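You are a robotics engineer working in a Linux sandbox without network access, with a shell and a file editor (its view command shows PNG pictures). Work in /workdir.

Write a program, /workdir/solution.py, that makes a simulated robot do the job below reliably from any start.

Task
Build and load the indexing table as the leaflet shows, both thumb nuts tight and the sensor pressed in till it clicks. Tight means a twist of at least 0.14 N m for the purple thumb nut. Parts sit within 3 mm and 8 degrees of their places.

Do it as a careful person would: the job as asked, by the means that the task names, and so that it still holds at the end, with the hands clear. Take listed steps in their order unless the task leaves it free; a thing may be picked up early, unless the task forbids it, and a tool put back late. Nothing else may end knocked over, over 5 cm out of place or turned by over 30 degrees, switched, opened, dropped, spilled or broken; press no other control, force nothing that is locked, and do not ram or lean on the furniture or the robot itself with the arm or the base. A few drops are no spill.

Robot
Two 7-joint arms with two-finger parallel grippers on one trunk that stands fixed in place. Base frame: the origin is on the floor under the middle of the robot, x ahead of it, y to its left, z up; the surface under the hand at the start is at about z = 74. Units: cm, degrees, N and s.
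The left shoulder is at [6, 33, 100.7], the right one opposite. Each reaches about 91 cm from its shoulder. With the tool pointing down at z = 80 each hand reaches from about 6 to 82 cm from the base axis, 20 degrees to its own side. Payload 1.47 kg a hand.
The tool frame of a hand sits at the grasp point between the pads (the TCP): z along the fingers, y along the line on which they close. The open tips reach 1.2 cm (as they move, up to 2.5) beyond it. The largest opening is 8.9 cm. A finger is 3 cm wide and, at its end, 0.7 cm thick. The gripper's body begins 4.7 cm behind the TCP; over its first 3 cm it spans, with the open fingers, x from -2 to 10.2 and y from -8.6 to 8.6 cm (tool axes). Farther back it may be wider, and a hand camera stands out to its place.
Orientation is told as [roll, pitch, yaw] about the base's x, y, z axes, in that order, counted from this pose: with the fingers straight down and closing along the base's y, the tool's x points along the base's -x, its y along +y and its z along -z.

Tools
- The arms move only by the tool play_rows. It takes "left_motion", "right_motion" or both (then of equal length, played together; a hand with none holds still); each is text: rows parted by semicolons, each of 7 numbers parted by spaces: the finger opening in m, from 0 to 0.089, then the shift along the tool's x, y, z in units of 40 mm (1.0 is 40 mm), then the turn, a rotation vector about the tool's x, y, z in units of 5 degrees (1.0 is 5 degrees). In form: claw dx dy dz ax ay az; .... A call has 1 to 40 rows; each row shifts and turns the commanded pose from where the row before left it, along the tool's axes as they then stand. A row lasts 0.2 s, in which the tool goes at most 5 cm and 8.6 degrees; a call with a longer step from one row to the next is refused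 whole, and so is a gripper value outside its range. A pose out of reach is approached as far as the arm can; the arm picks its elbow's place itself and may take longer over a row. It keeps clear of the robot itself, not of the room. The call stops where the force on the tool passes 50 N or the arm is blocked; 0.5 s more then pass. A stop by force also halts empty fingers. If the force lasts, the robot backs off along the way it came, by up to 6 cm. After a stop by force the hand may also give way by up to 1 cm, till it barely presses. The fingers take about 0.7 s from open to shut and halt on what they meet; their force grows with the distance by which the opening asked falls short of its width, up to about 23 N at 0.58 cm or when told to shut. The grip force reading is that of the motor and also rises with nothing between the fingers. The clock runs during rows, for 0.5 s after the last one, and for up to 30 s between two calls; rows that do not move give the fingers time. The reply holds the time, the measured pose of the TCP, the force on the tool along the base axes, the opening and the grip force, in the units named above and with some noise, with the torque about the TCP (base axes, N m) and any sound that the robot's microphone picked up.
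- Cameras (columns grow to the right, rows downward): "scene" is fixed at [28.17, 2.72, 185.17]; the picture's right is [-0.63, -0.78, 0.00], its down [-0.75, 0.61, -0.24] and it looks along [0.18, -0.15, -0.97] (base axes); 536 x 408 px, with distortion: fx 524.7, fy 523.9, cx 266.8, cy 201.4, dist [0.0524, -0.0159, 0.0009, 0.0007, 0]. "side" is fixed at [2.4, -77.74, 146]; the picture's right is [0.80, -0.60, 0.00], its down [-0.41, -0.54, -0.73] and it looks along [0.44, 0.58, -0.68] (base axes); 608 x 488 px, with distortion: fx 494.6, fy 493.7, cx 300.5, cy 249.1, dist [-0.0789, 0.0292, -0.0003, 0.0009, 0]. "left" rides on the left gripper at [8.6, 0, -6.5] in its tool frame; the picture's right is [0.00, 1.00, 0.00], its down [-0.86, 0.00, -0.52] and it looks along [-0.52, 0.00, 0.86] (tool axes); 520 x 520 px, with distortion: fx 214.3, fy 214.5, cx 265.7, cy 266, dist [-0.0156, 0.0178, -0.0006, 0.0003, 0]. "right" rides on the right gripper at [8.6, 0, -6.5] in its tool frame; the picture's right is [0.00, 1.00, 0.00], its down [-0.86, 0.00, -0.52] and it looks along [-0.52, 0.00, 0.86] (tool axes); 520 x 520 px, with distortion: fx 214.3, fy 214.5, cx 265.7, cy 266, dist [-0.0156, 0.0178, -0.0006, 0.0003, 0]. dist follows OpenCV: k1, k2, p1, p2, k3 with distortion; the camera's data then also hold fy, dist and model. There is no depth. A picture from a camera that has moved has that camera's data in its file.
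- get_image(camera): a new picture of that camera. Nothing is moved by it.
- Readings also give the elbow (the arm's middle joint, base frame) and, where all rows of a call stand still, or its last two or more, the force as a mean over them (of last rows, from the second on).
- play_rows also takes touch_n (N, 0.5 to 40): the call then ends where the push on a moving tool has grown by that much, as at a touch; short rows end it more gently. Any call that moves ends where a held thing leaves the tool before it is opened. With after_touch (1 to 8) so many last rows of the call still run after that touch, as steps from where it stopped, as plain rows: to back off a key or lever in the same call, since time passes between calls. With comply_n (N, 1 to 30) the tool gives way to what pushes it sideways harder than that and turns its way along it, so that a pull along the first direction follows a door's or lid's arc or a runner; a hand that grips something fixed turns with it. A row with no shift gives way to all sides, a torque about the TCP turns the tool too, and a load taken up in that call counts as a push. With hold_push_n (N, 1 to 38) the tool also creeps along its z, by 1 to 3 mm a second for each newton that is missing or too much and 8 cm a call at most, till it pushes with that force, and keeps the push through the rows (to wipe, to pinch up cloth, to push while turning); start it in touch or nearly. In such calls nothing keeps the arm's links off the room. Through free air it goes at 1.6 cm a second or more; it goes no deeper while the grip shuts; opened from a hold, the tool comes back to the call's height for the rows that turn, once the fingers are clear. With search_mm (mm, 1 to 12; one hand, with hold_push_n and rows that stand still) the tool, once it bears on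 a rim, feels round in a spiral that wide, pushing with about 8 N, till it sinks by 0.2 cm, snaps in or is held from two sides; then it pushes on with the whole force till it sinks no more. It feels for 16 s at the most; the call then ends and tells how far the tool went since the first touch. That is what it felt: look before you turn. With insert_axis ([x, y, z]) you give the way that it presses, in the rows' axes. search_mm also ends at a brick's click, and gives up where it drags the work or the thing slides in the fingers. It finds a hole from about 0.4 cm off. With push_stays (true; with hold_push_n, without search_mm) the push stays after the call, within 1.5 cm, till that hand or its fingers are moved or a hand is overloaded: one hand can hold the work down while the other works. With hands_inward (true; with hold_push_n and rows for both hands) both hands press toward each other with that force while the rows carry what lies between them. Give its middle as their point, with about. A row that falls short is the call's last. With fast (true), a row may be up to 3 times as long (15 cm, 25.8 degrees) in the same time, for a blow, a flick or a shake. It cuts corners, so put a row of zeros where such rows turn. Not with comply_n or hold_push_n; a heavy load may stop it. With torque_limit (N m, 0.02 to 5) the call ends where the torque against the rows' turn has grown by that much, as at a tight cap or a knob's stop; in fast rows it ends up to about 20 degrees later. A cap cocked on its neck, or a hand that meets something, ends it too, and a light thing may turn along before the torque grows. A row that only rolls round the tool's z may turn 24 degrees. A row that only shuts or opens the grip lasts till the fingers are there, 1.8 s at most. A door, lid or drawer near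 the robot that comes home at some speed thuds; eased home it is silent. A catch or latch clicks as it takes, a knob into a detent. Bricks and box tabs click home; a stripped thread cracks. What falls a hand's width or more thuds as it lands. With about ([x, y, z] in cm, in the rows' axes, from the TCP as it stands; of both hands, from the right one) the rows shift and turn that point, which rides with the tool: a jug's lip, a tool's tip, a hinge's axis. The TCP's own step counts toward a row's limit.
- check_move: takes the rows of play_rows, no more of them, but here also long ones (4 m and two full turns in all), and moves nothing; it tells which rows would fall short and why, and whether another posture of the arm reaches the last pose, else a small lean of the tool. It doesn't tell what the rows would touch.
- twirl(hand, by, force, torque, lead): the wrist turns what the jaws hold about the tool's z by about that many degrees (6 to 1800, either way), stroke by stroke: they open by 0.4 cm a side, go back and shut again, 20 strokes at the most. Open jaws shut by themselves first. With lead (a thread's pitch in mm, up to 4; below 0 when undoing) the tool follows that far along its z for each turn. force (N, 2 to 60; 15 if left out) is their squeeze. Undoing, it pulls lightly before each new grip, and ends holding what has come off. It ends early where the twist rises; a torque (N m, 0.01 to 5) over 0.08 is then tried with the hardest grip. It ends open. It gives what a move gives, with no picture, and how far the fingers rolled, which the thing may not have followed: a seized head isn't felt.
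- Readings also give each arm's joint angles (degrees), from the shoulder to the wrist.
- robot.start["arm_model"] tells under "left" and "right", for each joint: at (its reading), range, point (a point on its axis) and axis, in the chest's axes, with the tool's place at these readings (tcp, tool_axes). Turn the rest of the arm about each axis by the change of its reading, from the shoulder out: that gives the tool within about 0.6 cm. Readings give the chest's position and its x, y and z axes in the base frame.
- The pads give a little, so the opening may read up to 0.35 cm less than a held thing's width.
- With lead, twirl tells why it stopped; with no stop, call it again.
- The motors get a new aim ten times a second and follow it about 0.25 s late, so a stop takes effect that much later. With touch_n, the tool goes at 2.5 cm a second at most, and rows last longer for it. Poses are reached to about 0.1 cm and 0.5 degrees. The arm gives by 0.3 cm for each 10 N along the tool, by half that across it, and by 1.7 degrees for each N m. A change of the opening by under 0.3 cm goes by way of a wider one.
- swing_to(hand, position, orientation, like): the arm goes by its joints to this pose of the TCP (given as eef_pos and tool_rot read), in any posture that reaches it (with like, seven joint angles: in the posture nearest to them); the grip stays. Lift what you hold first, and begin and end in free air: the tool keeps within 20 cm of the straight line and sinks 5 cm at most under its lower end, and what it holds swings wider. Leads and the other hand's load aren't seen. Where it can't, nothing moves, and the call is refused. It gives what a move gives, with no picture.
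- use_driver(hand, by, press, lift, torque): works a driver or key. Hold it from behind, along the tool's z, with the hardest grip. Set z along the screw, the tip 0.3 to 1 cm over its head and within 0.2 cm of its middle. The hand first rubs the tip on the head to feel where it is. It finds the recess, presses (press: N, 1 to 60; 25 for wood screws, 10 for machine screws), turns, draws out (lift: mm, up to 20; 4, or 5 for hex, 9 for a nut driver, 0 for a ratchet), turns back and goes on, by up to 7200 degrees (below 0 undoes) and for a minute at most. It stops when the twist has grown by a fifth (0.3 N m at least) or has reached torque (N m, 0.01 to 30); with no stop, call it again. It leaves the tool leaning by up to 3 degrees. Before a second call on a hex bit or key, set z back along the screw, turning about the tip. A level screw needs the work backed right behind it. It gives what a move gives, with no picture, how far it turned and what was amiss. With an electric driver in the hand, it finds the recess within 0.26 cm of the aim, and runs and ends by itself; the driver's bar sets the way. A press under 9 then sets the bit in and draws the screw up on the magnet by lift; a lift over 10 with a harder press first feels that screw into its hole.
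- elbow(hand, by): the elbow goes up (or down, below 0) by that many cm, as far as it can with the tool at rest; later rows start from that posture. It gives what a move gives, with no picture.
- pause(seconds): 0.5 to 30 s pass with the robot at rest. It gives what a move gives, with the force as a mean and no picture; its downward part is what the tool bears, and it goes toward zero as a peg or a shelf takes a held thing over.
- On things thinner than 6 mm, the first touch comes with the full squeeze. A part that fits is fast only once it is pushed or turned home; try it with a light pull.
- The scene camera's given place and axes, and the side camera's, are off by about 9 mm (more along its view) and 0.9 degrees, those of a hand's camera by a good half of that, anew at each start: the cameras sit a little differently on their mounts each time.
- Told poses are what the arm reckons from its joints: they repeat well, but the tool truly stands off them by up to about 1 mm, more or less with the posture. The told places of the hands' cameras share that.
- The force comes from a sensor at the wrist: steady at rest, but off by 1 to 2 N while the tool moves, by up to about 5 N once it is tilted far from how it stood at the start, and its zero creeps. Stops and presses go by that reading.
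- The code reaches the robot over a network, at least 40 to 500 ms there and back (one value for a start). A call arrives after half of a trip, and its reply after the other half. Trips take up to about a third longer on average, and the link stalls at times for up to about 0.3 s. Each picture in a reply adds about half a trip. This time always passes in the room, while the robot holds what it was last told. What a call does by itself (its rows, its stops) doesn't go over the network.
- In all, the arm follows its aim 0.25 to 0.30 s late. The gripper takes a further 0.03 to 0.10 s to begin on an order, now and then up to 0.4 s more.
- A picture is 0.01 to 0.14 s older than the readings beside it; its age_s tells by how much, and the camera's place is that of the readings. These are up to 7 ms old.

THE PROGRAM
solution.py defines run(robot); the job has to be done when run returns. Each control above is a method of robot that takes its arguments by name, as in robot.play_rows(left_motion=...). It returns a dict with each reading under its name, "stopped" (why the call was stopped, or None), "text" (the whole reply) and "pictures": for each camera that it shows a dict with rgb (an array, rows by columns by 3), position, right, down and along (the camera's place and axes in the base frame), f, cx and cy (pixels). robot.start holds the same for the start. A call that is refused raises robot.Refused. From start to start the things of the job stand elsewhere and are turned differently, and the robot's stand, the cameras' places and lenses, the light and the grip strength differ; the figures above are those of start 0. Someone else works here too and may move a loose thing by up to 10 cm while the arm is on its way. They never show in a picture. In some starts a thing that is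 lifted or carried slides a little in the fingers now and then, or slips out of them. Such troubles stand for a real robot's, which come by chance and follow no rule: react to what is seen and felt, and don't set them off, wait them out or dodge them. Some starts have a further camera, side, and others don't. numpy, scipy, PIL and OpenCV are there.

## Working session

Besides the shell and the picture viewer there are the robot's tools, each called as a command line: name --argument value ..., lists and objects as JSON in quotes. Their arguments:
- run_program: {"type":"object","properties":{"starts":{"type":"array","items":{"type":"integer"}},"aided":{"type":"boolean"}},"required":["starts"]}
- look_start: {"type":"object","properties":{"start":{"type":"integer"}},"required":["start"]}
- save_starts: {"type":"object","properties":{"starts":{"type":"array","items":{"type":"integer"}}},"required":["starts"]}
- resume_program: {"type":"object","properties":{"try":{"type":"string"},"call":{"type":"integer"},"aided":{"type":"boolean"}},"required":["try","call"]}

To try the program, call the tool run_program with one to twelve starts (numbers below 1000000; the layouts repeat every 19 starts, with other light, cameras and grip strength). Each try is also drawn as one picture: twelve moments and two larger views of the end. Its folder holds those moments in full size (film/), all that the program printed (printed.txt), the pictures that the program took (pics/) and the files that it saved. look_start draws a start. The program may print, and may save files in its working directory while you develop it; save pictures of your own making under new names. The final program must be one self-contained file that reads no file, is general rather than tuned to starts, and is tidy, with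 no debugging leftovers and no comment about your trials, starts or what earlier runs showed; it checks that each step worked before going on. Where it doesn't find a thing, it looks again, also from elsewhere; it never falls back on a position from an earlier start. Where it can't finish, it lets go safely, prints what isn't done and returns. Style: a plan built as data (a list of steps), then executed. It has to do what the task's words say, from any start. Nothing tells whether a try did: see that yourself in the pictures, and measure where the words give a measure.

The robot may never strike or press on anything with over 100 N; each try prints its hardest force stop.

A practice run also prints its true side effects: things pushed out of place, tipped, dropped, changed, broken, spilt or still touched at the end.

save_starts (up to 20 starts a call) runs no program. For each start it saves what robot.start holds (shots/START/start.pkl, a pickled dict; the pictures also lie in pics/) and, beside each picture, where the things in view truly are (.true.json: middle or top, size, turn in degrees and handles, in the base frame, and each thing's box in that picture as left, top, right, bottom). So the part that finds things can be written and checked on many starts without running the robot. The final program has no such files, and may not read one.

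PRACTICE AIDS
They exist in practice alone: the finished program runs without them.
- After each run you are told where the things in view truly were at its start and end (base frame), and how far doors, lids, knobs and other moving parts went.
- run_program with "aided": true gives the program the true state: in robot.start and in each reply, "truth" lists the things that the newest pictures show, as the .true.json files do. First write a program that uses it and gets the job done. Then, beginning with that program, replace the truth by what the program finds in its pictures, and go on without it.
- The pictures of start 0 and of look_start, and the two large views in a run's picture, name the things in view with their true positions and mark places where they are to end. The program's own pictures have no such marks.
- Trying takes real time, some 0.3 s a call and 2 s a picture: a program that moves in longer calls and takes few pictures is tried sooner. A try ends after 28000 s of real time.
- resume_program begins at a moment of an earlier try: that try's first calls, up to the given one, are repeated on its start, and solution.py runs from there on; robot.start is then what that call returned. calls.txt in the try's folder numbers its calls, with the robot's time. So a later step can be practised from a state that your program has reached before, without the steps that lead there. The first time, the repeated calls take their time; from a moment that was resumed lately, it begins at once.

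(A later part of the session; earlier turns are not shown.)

View /tmp/a.png

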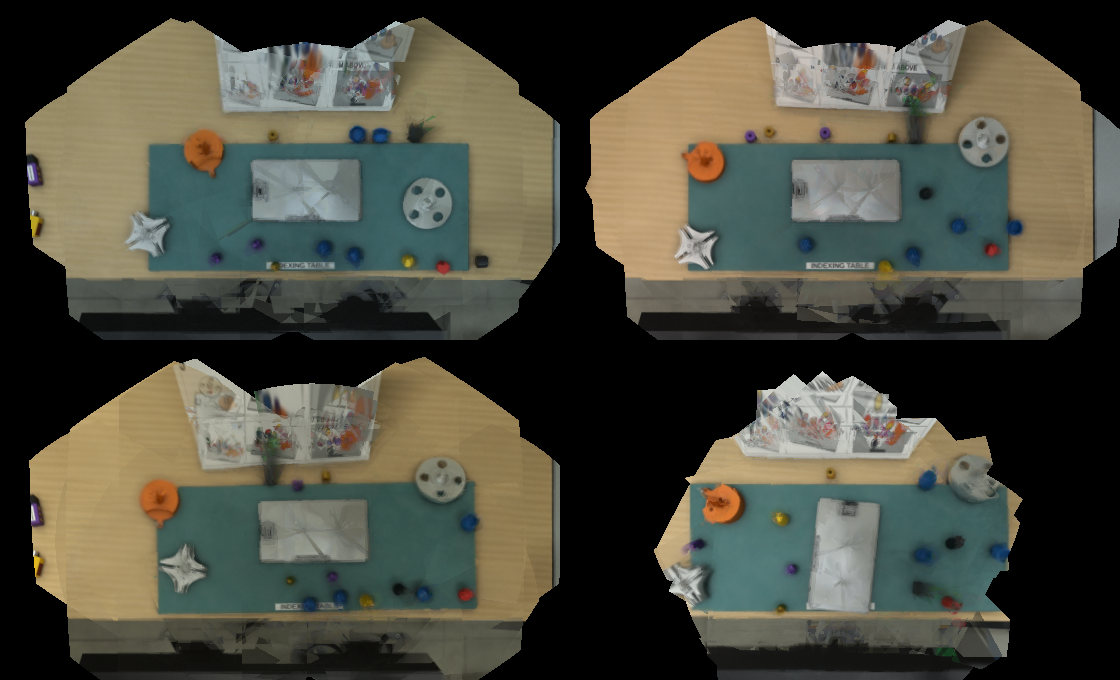

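```bash
cd /workdir; ls; ls src dev runs; wc -l src/*.py dev/*.py; cat src/a_geometry.py src/b_parts.py
```

```text
dev
pics
runs
shots
solution.py
src
start0
dev:
ba.py
ba2.py
base.py
cal.pkl
data.py
exp2.py
exp3.py
exp_common.py
kin.py
lib.py
mont.py
t.py

runs:
002_start8
003_start0
004_start8
005_start8
006_start8
007_start0
007_start14
007_start7
008_start2

src:
a_geometry.py
b_parts.py
c_vision.py
f_arm.py
  172 src/a_geometry.py
   64 src/b_parts.py
  139 src/c_vision.py
  147 src/f_arm.py
   35 dev/ba.py
   47 dev/ba2.py
   64 dev/base.py
    8 dev/data.py
   52 dev/exp2.py
   96 dev/exp3.py
   41 dev/exp_common.py
   39 dev/kin.py
   22 dev/lib.py
   13 dev/mont.py
   23 dev/t.py
  962 total
import math
from collections import namedtuple

import cv2
import numpy as np
from scipy.spatial.transform import Rotation

# ---------------------------------------------------------------- geometry (cm, degrees)

UP = np.array([0.0, 0.0, 1.0])


def frame(position=(0, 0, 0), axes=np.eye(3)):
    pose = np.eye(4)
    pose[:3, :3] = axes
    pose[:3, 3] = position
    return pose


def shift(x=0.0, y=0.0, z=0.0):
    return frame((x, y, z))


def turn(x=0.0, y=0.0, z=0.0):
    """The turn by this rotation vector, as a pose."""
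    return frame(axes=cv2.Rodrigues(np.radians([x, y, z], dtype=float))[0])


def inverse(pose):
    return frame(-pose[:3, :3].T @ pose[:3, 3], pose[:3, :3].T)


def apply(pose, points):
    return np.asarray(points, float) @ pose[:3, :3].T + pose[:3, 3]


def rotation_vector(axes):
    return Rotation.from_matrix(axes[..., :3, :3]).as_rotvec(degrees=True)


def turned_about(pose, point, vector):
    return shift(*point) @ turn(*vector) @ shift(*-np.asarray(point)) @ pose


def unit(vectors):
    return vectors / np.maximum(np.linalg.norm(vectors, axis=-1, keepdims=True), 1e-12)


def swing_between(start, end):
    """The shortest rotation vector that takes one direction to another."""
    axis = np.cross(start, end)
    return unit(axis) * math.degrees(math.atan2(np.linalg.norm(axis), np.dot(start, end)))


def wrap(angle, period=360.0):
    return (angle + period / 2) % period - period / 2


def bearing(vector):
    return math.degrees(math.atan2(vector[1], vector[0]))


def tilt_of(pose):
    return math.degrees(math.acos(np.clip(pose[2, 2], -1, 1)))


def yaw_of(pose):
    return bearing((turn(*swing_between(pose[:3, 2], UP)) @ pose)[:3, 0])


def arc(radius, start, end, centre=(0, 0), count=12):
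    angles = np.radians(np.linspace(start, end, count))
    return np.c_[np.cos(angles), np.sin(angles)] * radius + centre


def circle(radius, centre=(0, 0)):
    count = 4 * int(6 + 2 * radius)
    return arc(radius, 0, 360 - 360 / count, centre, count)


def rectangle(x0, x1, y0, y1):
    return np.array([[x0, y0], [x1, y0], [x1, y1], [x0, y1]], float)


def at_height(points, z):
    return np.c_[points, np.full(len(points), float(z))]


class Box:
    """A block given as (x0, x1, y0, y1, z0, z1), grown by a margin."""

    def __init__(self, bounds, margin=0.0):
        self.low, self.high = np.array(bounds[::2]) - margin, np.array(bounds[1::2]) + margin

    def crossing(self, points, sight):
        """Where, as shares of its length, each line of sight enters and leaves the block."""
        first, second = (self.low + 0.02 - points) / sight, (self.high - 0.02 - points) / sight
        return np.maximum(np.minimum(first, second).max(1), 0), np.minimum(np.maximum(first, second).min(1), 1)

    def blocks(self, points, eye):
        """For each point, whether this solid lies between it and the eye."""
        enter, leave = self.crossing(points, eye - points + 1e-9)
        return enter < leave


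class Prism(Box):
    """An outline with holes, drawn up from z0 to z1. `edges` names those that show in pictures."""

    CELL = 0.03

    def __init__(self, outline, z0, z1, holes=(), edges="top bottom sides"):
        (x0, y0), (x1, y1) = outline.min(0), outline.max(0)
        super().__init__((x0, x1, y0, y1, z0, z1))
        self.outline, self.z0, self.z1, self.holes = outline, z0, z1, list(holes)
        self.edges = edges.split()
        self.corners = np.r_[at_height(outline, z0), at_height(outline, z1)]
        size = np.ceil((self.high - self.low)[1::-1] / self.CELL).astype(int) + 1
        self.solid = cv2.erode(self.drawn(size, self.low[:2], self.CELL), np.ones((3, 3)), borderValue=0) > 0
        self.rim_points, self.rim_tangents = self._rims()

    def drawn(self, size, origin, cell, pose=np.eye(4)):
        """The prism from above, as a picture."""
        picture = np.zeros(size, np.uint8)
        for loop, value in [(self.outline, 1)] + [(hole, 0) for hole in self.holes]:
            pixels = (apply(pose, at_height(loop, 0))[:, :2] - origin) / cell
            cv2.fillPoly(picture, [np.round(pixels * 16).astype(np.int32)], value, shift=4)
        return picture

    def _rims(self):
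        loops = [(loop, self.z1) for loop in [self.outline] + self.holes if "top" in self.edges]
        loops += [(self.outline, self.z0)] * ("bottom" in self.edges)
        points, tangents = [np.zeros((0, 3))], [np.zeros((0, 3))]
        for loop, z in loops:
            loop = at_height(loop, z)
            for start, end in zip(loop, np.roll(loop, -1, 0)):
                count = math.ceil(np.linalg.norm(end - start) / 0.45)
                points.append(start + np.outer((np.arange(count) + 0.5) / count, end - start))
                tangents.append(np.tile(unit(end - start), (count, 1)))
        return np.concatenate(points), np.concatenate(tangents)

    def edge_samples(self, eye):
        """Points and directions along the rims, and along the sides' outline as seen from the eye."""
        if "sides" not in self.edges:
            return self.rim_points, self.rim_tangents
        step, sight = np.roll(self.outline, -1, 0) - self.outline, eye[:2] - self.outline
        facing = step[:, 1] * sight[:, 0] > step[:, 0] * sight[:, 1]
        feet = self.outline[facing != np.roll(facing, 1)]
        heights = np.arange(self.z0 + 0.2, self.z1 - 0.1, 0.3)
        sides = np.c_[np.repeat(feet, len(heights), 0), np.tile(heights, len(feet))]
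        return np.r_[self.rim_points, sides], np.r_[self.rim_tangents, np.tile(UP, (len(sides), 1))]

    def blocks(self, points, eye):
        sight = eye - points + 1e-9
        enter, leave = self.crossing(points, sight)
        blocked = enter < leave
        if blocked.any():
            share = enter[blocked, None] + (leave - enter)[blocked, None] * np.linspace(0, 1, 12)
            path = points[blocked, None, :2] + share[..., None] * sight[blocked, None, :2]
            cells = np.round((path - self.low[:2]) / self.CELL).astype(int)
            blocked[blocked] = self.solid[cells[..., 1], cells[..., 0]].any(1)
        return blocked


def hidden(points, eye, bodies):
    """For each point, whether one of the (prisms, pose) bodies hides it from the eye."""
    result = np.zeros(len(points), bool)
    for prisms, pose in bodies:
        back = inverse(pose)
        local, local_eye = apply(back, points), apply(back, eye)
        for prism in prisms:
            result |= prism.blocks(local, local_eye)
    return result


# ---------------------------------------------------------------- the parts

BORE = 0.44
TABLE_SPINDLE, DRIVE_SPINDLE, SOCKET = -2.4, 6.085, -11.1   # along the spindle plate
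NEST_RADIUS = 4.2
NESTS = [NEST_RADIUS * np.array(way) for way in ((-1, 0), (0, 1), (0, -1), (1, 0))]


def ring(radius, z0, z1, bore=BORE, edges="top bottom sides"):
    return Prism(circle(radius), z0, z1, [circle(bore)] if bore else [], edges)


def star_outline():
    slot = np.r_[[[5.85, -1.22], [5.97, -0.45]], arc(0.45, 270, 90, (2.45, 0), 7), [[5.97, 0.45], [5.85, 1.22]]]
    quarter = np.r_[arc(4.76, 219, 141, (8.485, 0), 14), apply(turn(z=45), at_height(slot, 0))[:, :2]]
    return np.concatenate([apply(turn(z=angle), at_height(quarter, 0))[:, :2] for angle in (0, 90, 180, 270)])


def socket_outline():
    half = np.array([[1.45, -1.85], [1.45, 1.85], [0.55, 1.85], [0.55, 1.5], [1.1, 1.5], [1.1, -1.5]])
    return np.r_[half, half[::-1] * (-1, 1)] + (SOCKET, 0)


SHAPES = {
    "plate": [Prism(rectangle(-13.4, 13.4, -7.5, 7.5), 0, 1.0, edges="top"),
              Prism(rectangle(-4.27, 4.27, -7.23, -6.22), 0.99, 1.0, edges="top"),
              Prism(socket_outline(), 1.0, 2.2),
              Prism(circle(0.4, (TABLE_SPINDLE, 0)), 1.0, 10.0, edges="sides"),
              Prism(circle(0.4, (DRIVE_SPINDLE, 0)), 1.0, 8.4, edges="sides")],
    "bush": [ring(1.08, 0, 1.6)],
    "drive": [Prism(np.r_[arc(4.7, 8.6, 351.4, count=56), arc(0.7, -90, 90, (6, 0), 9)], 0, 0.6),
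              Prism(np.r_[arc(4.7, 45, 315, count=48), arc(6.15, 208, 152, (8.485, 0))], 0.6, 1.6, edges="top sides"),
              ring(1.4, 1.6, 4.5, edges="top sides"),
              Prism(circle(0.3, (6, 0)), 0.6, 1.6, edges="sides")],
    "star": [Prism(star_outline(), 0.7, 1.5),
             ring(1.5, 0, 3.4, edges="sides"),
             Prism(rectangle(-0.9, 0.9, -0.9, 0.9), 3.4, 4.2, [circle(BORE)], "top")],
    "table": [Prism(circle(6.2), 0, 0.8, [circle(1.23, nest) for nest in NESTS], "top"),
              ring(1.5, 0.8, 2.6, 0.5, edges="top sides")],
    "nut": [ring(1.25, 0, 1.5)],
    "cup": [ring(1.85, 0.7, 2.3, 1.6), ring(1.18, 0, 0.7, 0)],
    "slug": [ring(1.5, 0, 2.4, 0)],
    "sensor": [Prism(rectangle(-1.05, 1.05, -1.47, 1.47), 0, 6.5),
               Prism(rectangle(-1.05, 1.05, -1.47, 1.47), 6.5, 9.1)],
}


def tip_reach(opening):
    """How far the fingertips stand out beyond the TCP; the fingers swing on links."""
    return math.sqrt(5.5 ** 2 - (opening / 2 - 0.9) ** 2) - 3.0


def finger_boxes(opening):
    """The fingers from the tips up, as (x0, x1, y0, y1, z0, z1) in the tool's frame."""
    pad, tip = opening / 2, tip_reach(opening)
    levels = [(0.75, 0.0, 1.2), (1.3, 1.2, 4.2), (2.2, 4.2, 5.3), (3.4, 5.3, 6.6), (4.2, 6.6, 9.5)]
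    return [(-1.6, 1.6, *sorted((side * pad, side * (pad + thickness))), tip - upper, tip - lower)
            for thickness, lower, upper in levels for side in (-1, 1)]


HAND_BOXES = [(-3.0, 3.0, -5.3, 5.3, -8.0, -4.7), (-5.8, 3.8, -5.3, 5.3, -19.0, -8.0),
              (7.2, 10.3, -1.7, 1.7, -8.0, -5.2), (3.8, 11.2, -1.7, 1.7, -12.5, -7.5)]
```

```bash
cd /workdir; cat src/c_vision.py src/f_arm.py
```

```text
# ---------------------------------------------------------------- pictures

CAMERA_MOUNT = frame((8.63, 0, -6.47), np.array([[0, -0.856, -0.517], [1, 0, 0], [0, -0.517, 0.856]]))


class Camera:
    """What is learnt about a hand's camera: how it sits on its mount, and its colour cast."""

    def __init__(self):
        self.correction = np.eye(4)
        self.gain = None


class View:
    """One picture of a hand's camera."""

    def __init__(self, picture, camera, opening):
        self.camera, self.opening = camera, opening
        self.rgb = np.asarray(picture["rgb"], np.uint8)
        axes = np.array([picture["right"], picture["down"], picture["along"]], float).T
        self.told = frame(picture["position"], Rotation.from_matrix(axes).as_matrix())
        self.tool = self.told @ inverse(CAMERA_MOUNT)
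        self.focal = np.array([picture["f"], picture.get("fy", picture["f"])])
        self.centre = np.array([picture["cx"], picture["cy"]])
        self.lens = np.array(picture.get("dist", np.zeros(5)), float)
        self.smooth = cv2.GaussianBlur(self.rgb.astype(np.float32), (0, 0), 0.7)

    @property
    def pose(self):
        return self.told @ self.camera.correction

    @property
    def eye(self):
        return self.pose[:3, 3]

    def project(self, points):
        local = apply(inverse(self.pose), points)
        depth = np.maximum(local[..., 2], 0.01)
        x, y = np.clip(local[..., 0] / depth, -2, 2), np.clip(local[..., 1] / depth, -2, 2)
        k1, k2, p1, p2, k3 = self.lens
        r = np.minimum(x * x + y * y, 3.2)
        radial = 1 + r * (k1 + r * (k2 + r * k3))
        return np.stack([x * radial + 2 * p1 * x * y + p2 * (r + 2 * x * x),
                         y * radial + 2 * p2 * x * y + p1 * (r + 2 * y * y)], -1) * self.focal + self.centre

    def in_frame(self, pixels, margin=4):
        return ((pixels > margin) & (pixels < np.array(self.rgb.shape[1::-1]) - 1 - margin)).all(-1)

    def pixel_gradients(self, points, normals):
        """How many pixels each point moves along its normal for a cm along each base axis."""
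        moved = self.project(points[:, None] + 0.01 * np.eye(3)) - self.project(points)[:, None]
        return np.einsum("nij,nj->ni", moved, normals) / 0.01


def sample(picture, pixels):
    flat = np.asarray(pixels, np.float32).reshape(len(pixels), -1, 2)
    values = cv2.remap(picture, flat[..., 0], flat[..., 1], cv2.INTER_LINEAR, borderMode=cv2.BORDER_REPLICATE)
    return values.reshape(pixels.shape[:-1] + picture.shape[2:])


Edges = namedtuple("Edges", "points gradients offsets weights")
NO_EDGES = Edges(np.zeros((0, 3)), np.zeros((0, 3)), np.zeros(0), np.zeros(0))


def strongest_steps(strength, offsets, reach):
    """Along each row of edge strengths, the offset and strength of the best peak, the nearer the better."""
    middle, before, after = strength[:, 1:-1], strength[:, :-2], strength[:, 2:]
    merit = ((middle >= before) & (middle > after)) * np.sqrt(np.maximum(middle, 0))
    best = (merit * np.exp(-(offsets[1:-1] / reach) ** 2)).argmax(1)
    rows = np.arange(len(best))
    a, b, c = before[rows, best], middle[rows, best], after[rows, best]
    fraction = np.clip((a - c) / np.minimum(2 * (a - 2 * b + c), -1e-6), -0.5, 0.5)
    return offsets[best + 1] + fraction * (offsets[1] - offsets[0]), b * (merit[rows, best] > 0)


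def match_edges(view, prisms, pose, reach, others=()):
    """Pair the visible edges of a body with the colour steps in a picture, up to `reach` pixels away."""
    eye = view.eye
    found = [prism.edge_samples(apply(inverse(pose), eye)) for prism in prisms]
    points = apply(pose, np.concatenate([each[0] for each in found]))
    tangents = np.concatenate([each[1] for each in found]) @ pose[:3, :3].T
    seen = view.in_frame(view.project(points)) & ~hidden(points, eye, [(prisms, pose), *others])
    if not seen.any():
        return NO_EDGES
    points, tangents = points[seen], tangents[seen]
    pixels = view.project(points)
    along = unit(view.project(points + 0.01 * tangents) - pixels)
    normals = along[:, ::-1] * (1, -1)
    offsets = np.arange(-math.ceil(reach) - 1.5, math.ceil(reach) + 2)
    line = pixels[:, None] + offsets[:, None] * normals[:, None]
    profile = sum(sample(view.smooth, line + side * along[:, None]) for side in (-1, 0, 1)) / 3
    offset, strength = strongest_steps(np.linalg.norm(np.diff(profile, axis=1), axis=2), offsets[1:] - 0.5, reach)
    return Edges(points, view.pixel_gradients(points, normals), offset, np.clip((strength - 2) / 10, 0, 1))


def motion_rows(edges, point):
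    """How the edges move for a shift (cm) and a turn (degrees) about the point."""
    return np.c_[edges.gradients, np.radians(np.cross(edges.points - point, edges.gradients))]


def solve_robustly(rows, offsets, weights, scale, stiffness, pull):
    """Least squares that discounts outliers; each unknown is drawn to `pull` by its stiffness."""
    step = np.zeros(rows.shape[1])
    for width in scale * np.array([4, 2, 1, 1]):
        weight = weights / (1 + ((offsets - rows @ step) / width) ** 2) ** 2
        step = np.linalg.solve(rows.T * weight @ rows + np.diag(stiffness), rows.T * weight @ offsets + stiffness * pull)
    return step


def nudged(pose, point, step):
    return shift(*step[:3]) @ turned_about(pose, point, step[3:])


def gripper_body(view):
    boxes = finger_boxes(view.opening + 0.2) + HAND_BOXES[:1]
    return [Box(box, 0.12) for box in boxes], view.tool


def fit_edges(views, bodies, spread, reaches=(4, 3, 2, 2), others=()):
    """Move the (prisms, pose) bodies as one till their edges lie on those in the views.

    `spread` tells how far off the first body's pose may be, in shifts and turns along the base's axes.
    Gives that body's pose and the share of the edges that the pictures bear out.
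    """
    guess = pose = bodies[0][1]
    stiffness, moved = 1 / np.square(spread), np.zeros(6)
    for reach in reaches:
        placed = [(prisms, pose @ inverse(guess) @ place) for prisms, place in bodies]
        matches = [match_edges(view, *body, reach, [gripper_body(view), *others, *placed[:i], *placed[i + 1:]])
                   for view in views for i, body in enumerate(placed)]
        edges = Edges(*map(np.concatenate, zip(NO_EDGES, *matches)))
        if len(edges.points) < 10:
            return guess, 0.0
        rows = motion_rows(edges, pose[:3, 3])
        step = solve_robustly(rows, edges.offsets, edges.weights, max(reach / 3, 1.0), stiffness, -moved)
        pose, moved = nudged(pose, pose[:3, 3], step), moved + step
    return pose, float(np.mean(edges.weights * np.exp(-(edges.offsets - rows @ step) ** 2 / 1.5)))


# ---------------------------------------------------------------- the arms

WIDE_OPEN = 8.89
ROW_SHIFT, ROW_TURN, ROWS_PER_CALL = 4.5, 8.3, 40


class Trouble(Exception):
    """A step did not work out as it should."""


def hand_pose(position, heading, lean=0.0):
    """Fingers down, the camera's side toward `heading`; a positive lean raises the camera."""
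    return shift(*position) @ turn(z=heading) @ turn(x=180) @ turn(y=lean)


class Chain:
    """An arm's kinematics."""

    def __init__(self, start, name):
        model = start["arm_model"][name]
        chest = frame(start["chest position"], np.array(start["chest axes"], float).T)
        self.readings, self.limits = np.array(model["at"]), np.array(model["range"])
        self.points = apply(chest, model["point"])
        self.axes = unit(np.array(model["axis"]) @ chest[:3, :3].T)
        self.tool = chest @ frame(model["tcp"], Rotation.from_matrix(np.array(model["tool_axes"]).T).as_matrix())
        self.shoulder = self.points[0]

    def forward(self, joints):
        """For rows of joint angles: the tool's place and axes, and each joint's point and axis."""
        turned, moved = np.eye(3)[None], np.zeros((len(joints), 3))
        points, axes = [], []
        for point, axis, angles in zip(self.points, self.axes, (joints - self.readings).T):
            points.append(turned @ point + moved)
            turned = turned @ Rotation.from_rotvec(np.outer(angles, axis), degrees=True).as_matrix()
            axes.append(turned @ axis)
            moved = points[-1] - turned @ point
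        return turned @ self.tool[:3, 3] + moved, turned @ self.tool[:3, :3], np.stack(points, 1), np.stack(axes, 1)

    def solve(self, poses):
        """For each tool pose: the joint angles with the elbow up, and by how many degrees they clear their limits."""
        poses = np.reshape(poses, (-1, 4, 4))
        places, wanted = poses[:, :3, 3], poses[:, :3, :3]
        joints = np.tile([0.0, 0, 0, 100, 0, 80, 0], (len(poses), 1))
        wrist = places - 25 * wanted[:, :, 2] - self.shoulder
        joints[:, 0] = self.axes[0, 2] * np.degrees(np.arctan2(wrist[:, 1], wrist[:, 0]))
        _, held, _, axes = self.forward(joints)
        joints[:, 6] = (rotation_vector(wanted @ held.transpose(0, 2, 1)) * axes[:, 6]).sum(1)
        moving = [0, 1, 3, 4, 5, 6]
        for _ in range(18):
            place, held, points, axes = self.forward(joints)
            miss = np.c_[places - place, 20 * np.radians(rotation_vector(wanted @ held.transpose(0, 2, 1)))]
            rates = np.concatenate([np.cross(axes, place[:, None] - points), 20 * axes], 2)[:, moving]
            step = np.linalg.solve(rates @ rates.transpose(0, 2, 1) + np.eye(6), rates @ miss[..., None])[..., 0]
            joints[:, moving] += np.degrees(step / np.maximum(1, 3 * np.abs(step).max(1))[:, None])
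        joints[:, 6] = wrap(joints[:, 6])
        room = np.minimum(joints - self.limits[:, 0], self.limits[:, 1] - joints).min(1)
        room = np.minimum(room, (joints[:, 3] - 30) / 2)
        return joints, np.where(np.linalg.norm(miss, axis=1) < 0.05, room, -90)


class Arm:
    """Moves one hand, and keeps its commanded pose and its last readings."""

    def __init__(self, robot, name):
        self.robot, self.name = robot, name
        self.chain = Chain(robot.start, name)
        self.side = np.sign(self.chain.shoulder[1])
        self.camera = Camera()
        self.reply = robot.start
        self.aim, self.claw = self.pose, min(self.opening, WIDE_OPEN)

    @property
    def pose(self):
        axes = Rotation.from_euler("xyz", self.reply[self.name + "_tool_rot"], degrees=True).as_matrix()
        return frame(self.reply[self.name + "_eef_pos"], axes) @ turn(y=180)

    @property
    def opening(self):
        return self.reply[self.name + "_gripper_width"]

    @property
    def joints(self):
        return np.array(self.reply[self.name + "_joint angles"])

    @property
    def force(self):
        return np.array(self.reply[self.name + "_ft_force"])

    def look(self):
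        picture = self.robot.get_image(camera=self.name)["pictures"][self.name]
        return View(picture, self.camera, self.opening)

    def play(self, poses, **options):
        """Play one row to each pose. Tells whether all of them ran."""
        for first in range(0, len(poses), ROWS_PER_CALL):
            rows, last = [], self.aim
            for pose in poses[first:first + ROWS_PER_CALL]:
                step = inverse(last) @ pose
                numbers = [self.claw / 100, *step[:3, 3] / 4, *rotation_vector(step) / 5]
                rows.append(" ".join(f"{number:.5f}" for number in numbers))
                last = pose
            self.reply = self.robot.play_rows(**{self.name + "_motion": ";".join(rows)}, **options)
            miss = inverse(last) @ self.pose
            astray = np.linalg.norm(miss[:3, 3]) > 0.4 or np.linalg.norm(rotation_vector(miss)) > 1.5
            self.aim = self.pose if self.reply["stopped"] or astray or "hold_push_n" in options else last
            if self.reply["stopped"] or astray:
                return False
        return True

    def lean_and_heading(self, pose):
        """The heading is counted so that the wrist's stop never lies between two of them."""
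        lean = swing_between(-UP, pose[:3, 2])
        outward = bearing(pose[:3, 3] - 25 * pose[:3, 2] - self.chain.shoulder)
        return lean, outward + wrap(bearing((turn(*-lean) @ pose)[:3, 0]) - outward)

    def line(self, start, end, pace=1.0):
        """Row poses along a straight line, easing in and out."""
        (lean0, heading0), (lean1, heading1) = self.lean_and_heading(start), self.lean_and_heading(end)
        if np.linalg.norm(rotation_vector(inverse(start) @ end)) < 10:
            heading1 = heading0 + wrap(heading1 - heading0)
        way = end[:3, 3] - start[:3, 3]
        rows = max(np.linalg.norm(way) / ROW_SHIFT, (abs(heading1 - heading0) + np.linalg.norm(lean1 - lean0)) / ROW_TURN)
        steps = np.r_[0.5, np.ones(max(math.ceil(rows / pace - 1.1), 0)), 0.5, 0.1]
        return [shift(*start[:3, 3] + share * way) @ turn(*lean0 + share * (lean1 - lean0))
                @ hand_pose((0, 0, 0), heading0 + share * (heading1 - heading0))
                for share in np.cumsum(steps) / steps.sum()]

    def move(self, *waypoints, pace=1.0):
        """Go through free air by these poses and come to rest."""
        poses = [self.aim]
        for waypoint in waypoints:
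            poses += self.line(poses[-1], waypoint, pace)
        if not self.play(poses[1:] + poses[-1:]):
            raise Trouble(f"the {self.name} arm fell short of its aim ({self.reply['stopped']})")

    def swing(self, pose):
        """Go to a pose in free air by the joints, ending with the elbow up."""
        angles = Rotation.from_matrix((pose @ turn(y=180))[:3, :3]).as_euler("xyz", degrees=True)
        self.reply = self.robot.swing_to(hand=self.name, position=pose[:3, 3].tolist(), orientation=angles.tolist(),
                                         like=self.chain.solve(pose)[0][0].tolist())
        self.aim = self.pose if self.reply["stopped"] else pose

    def grip(self, opening):
        self.claw = float(np.clip(opening, 0, WIDE_OPEN))
        self.play([self.aim] * 2)
```

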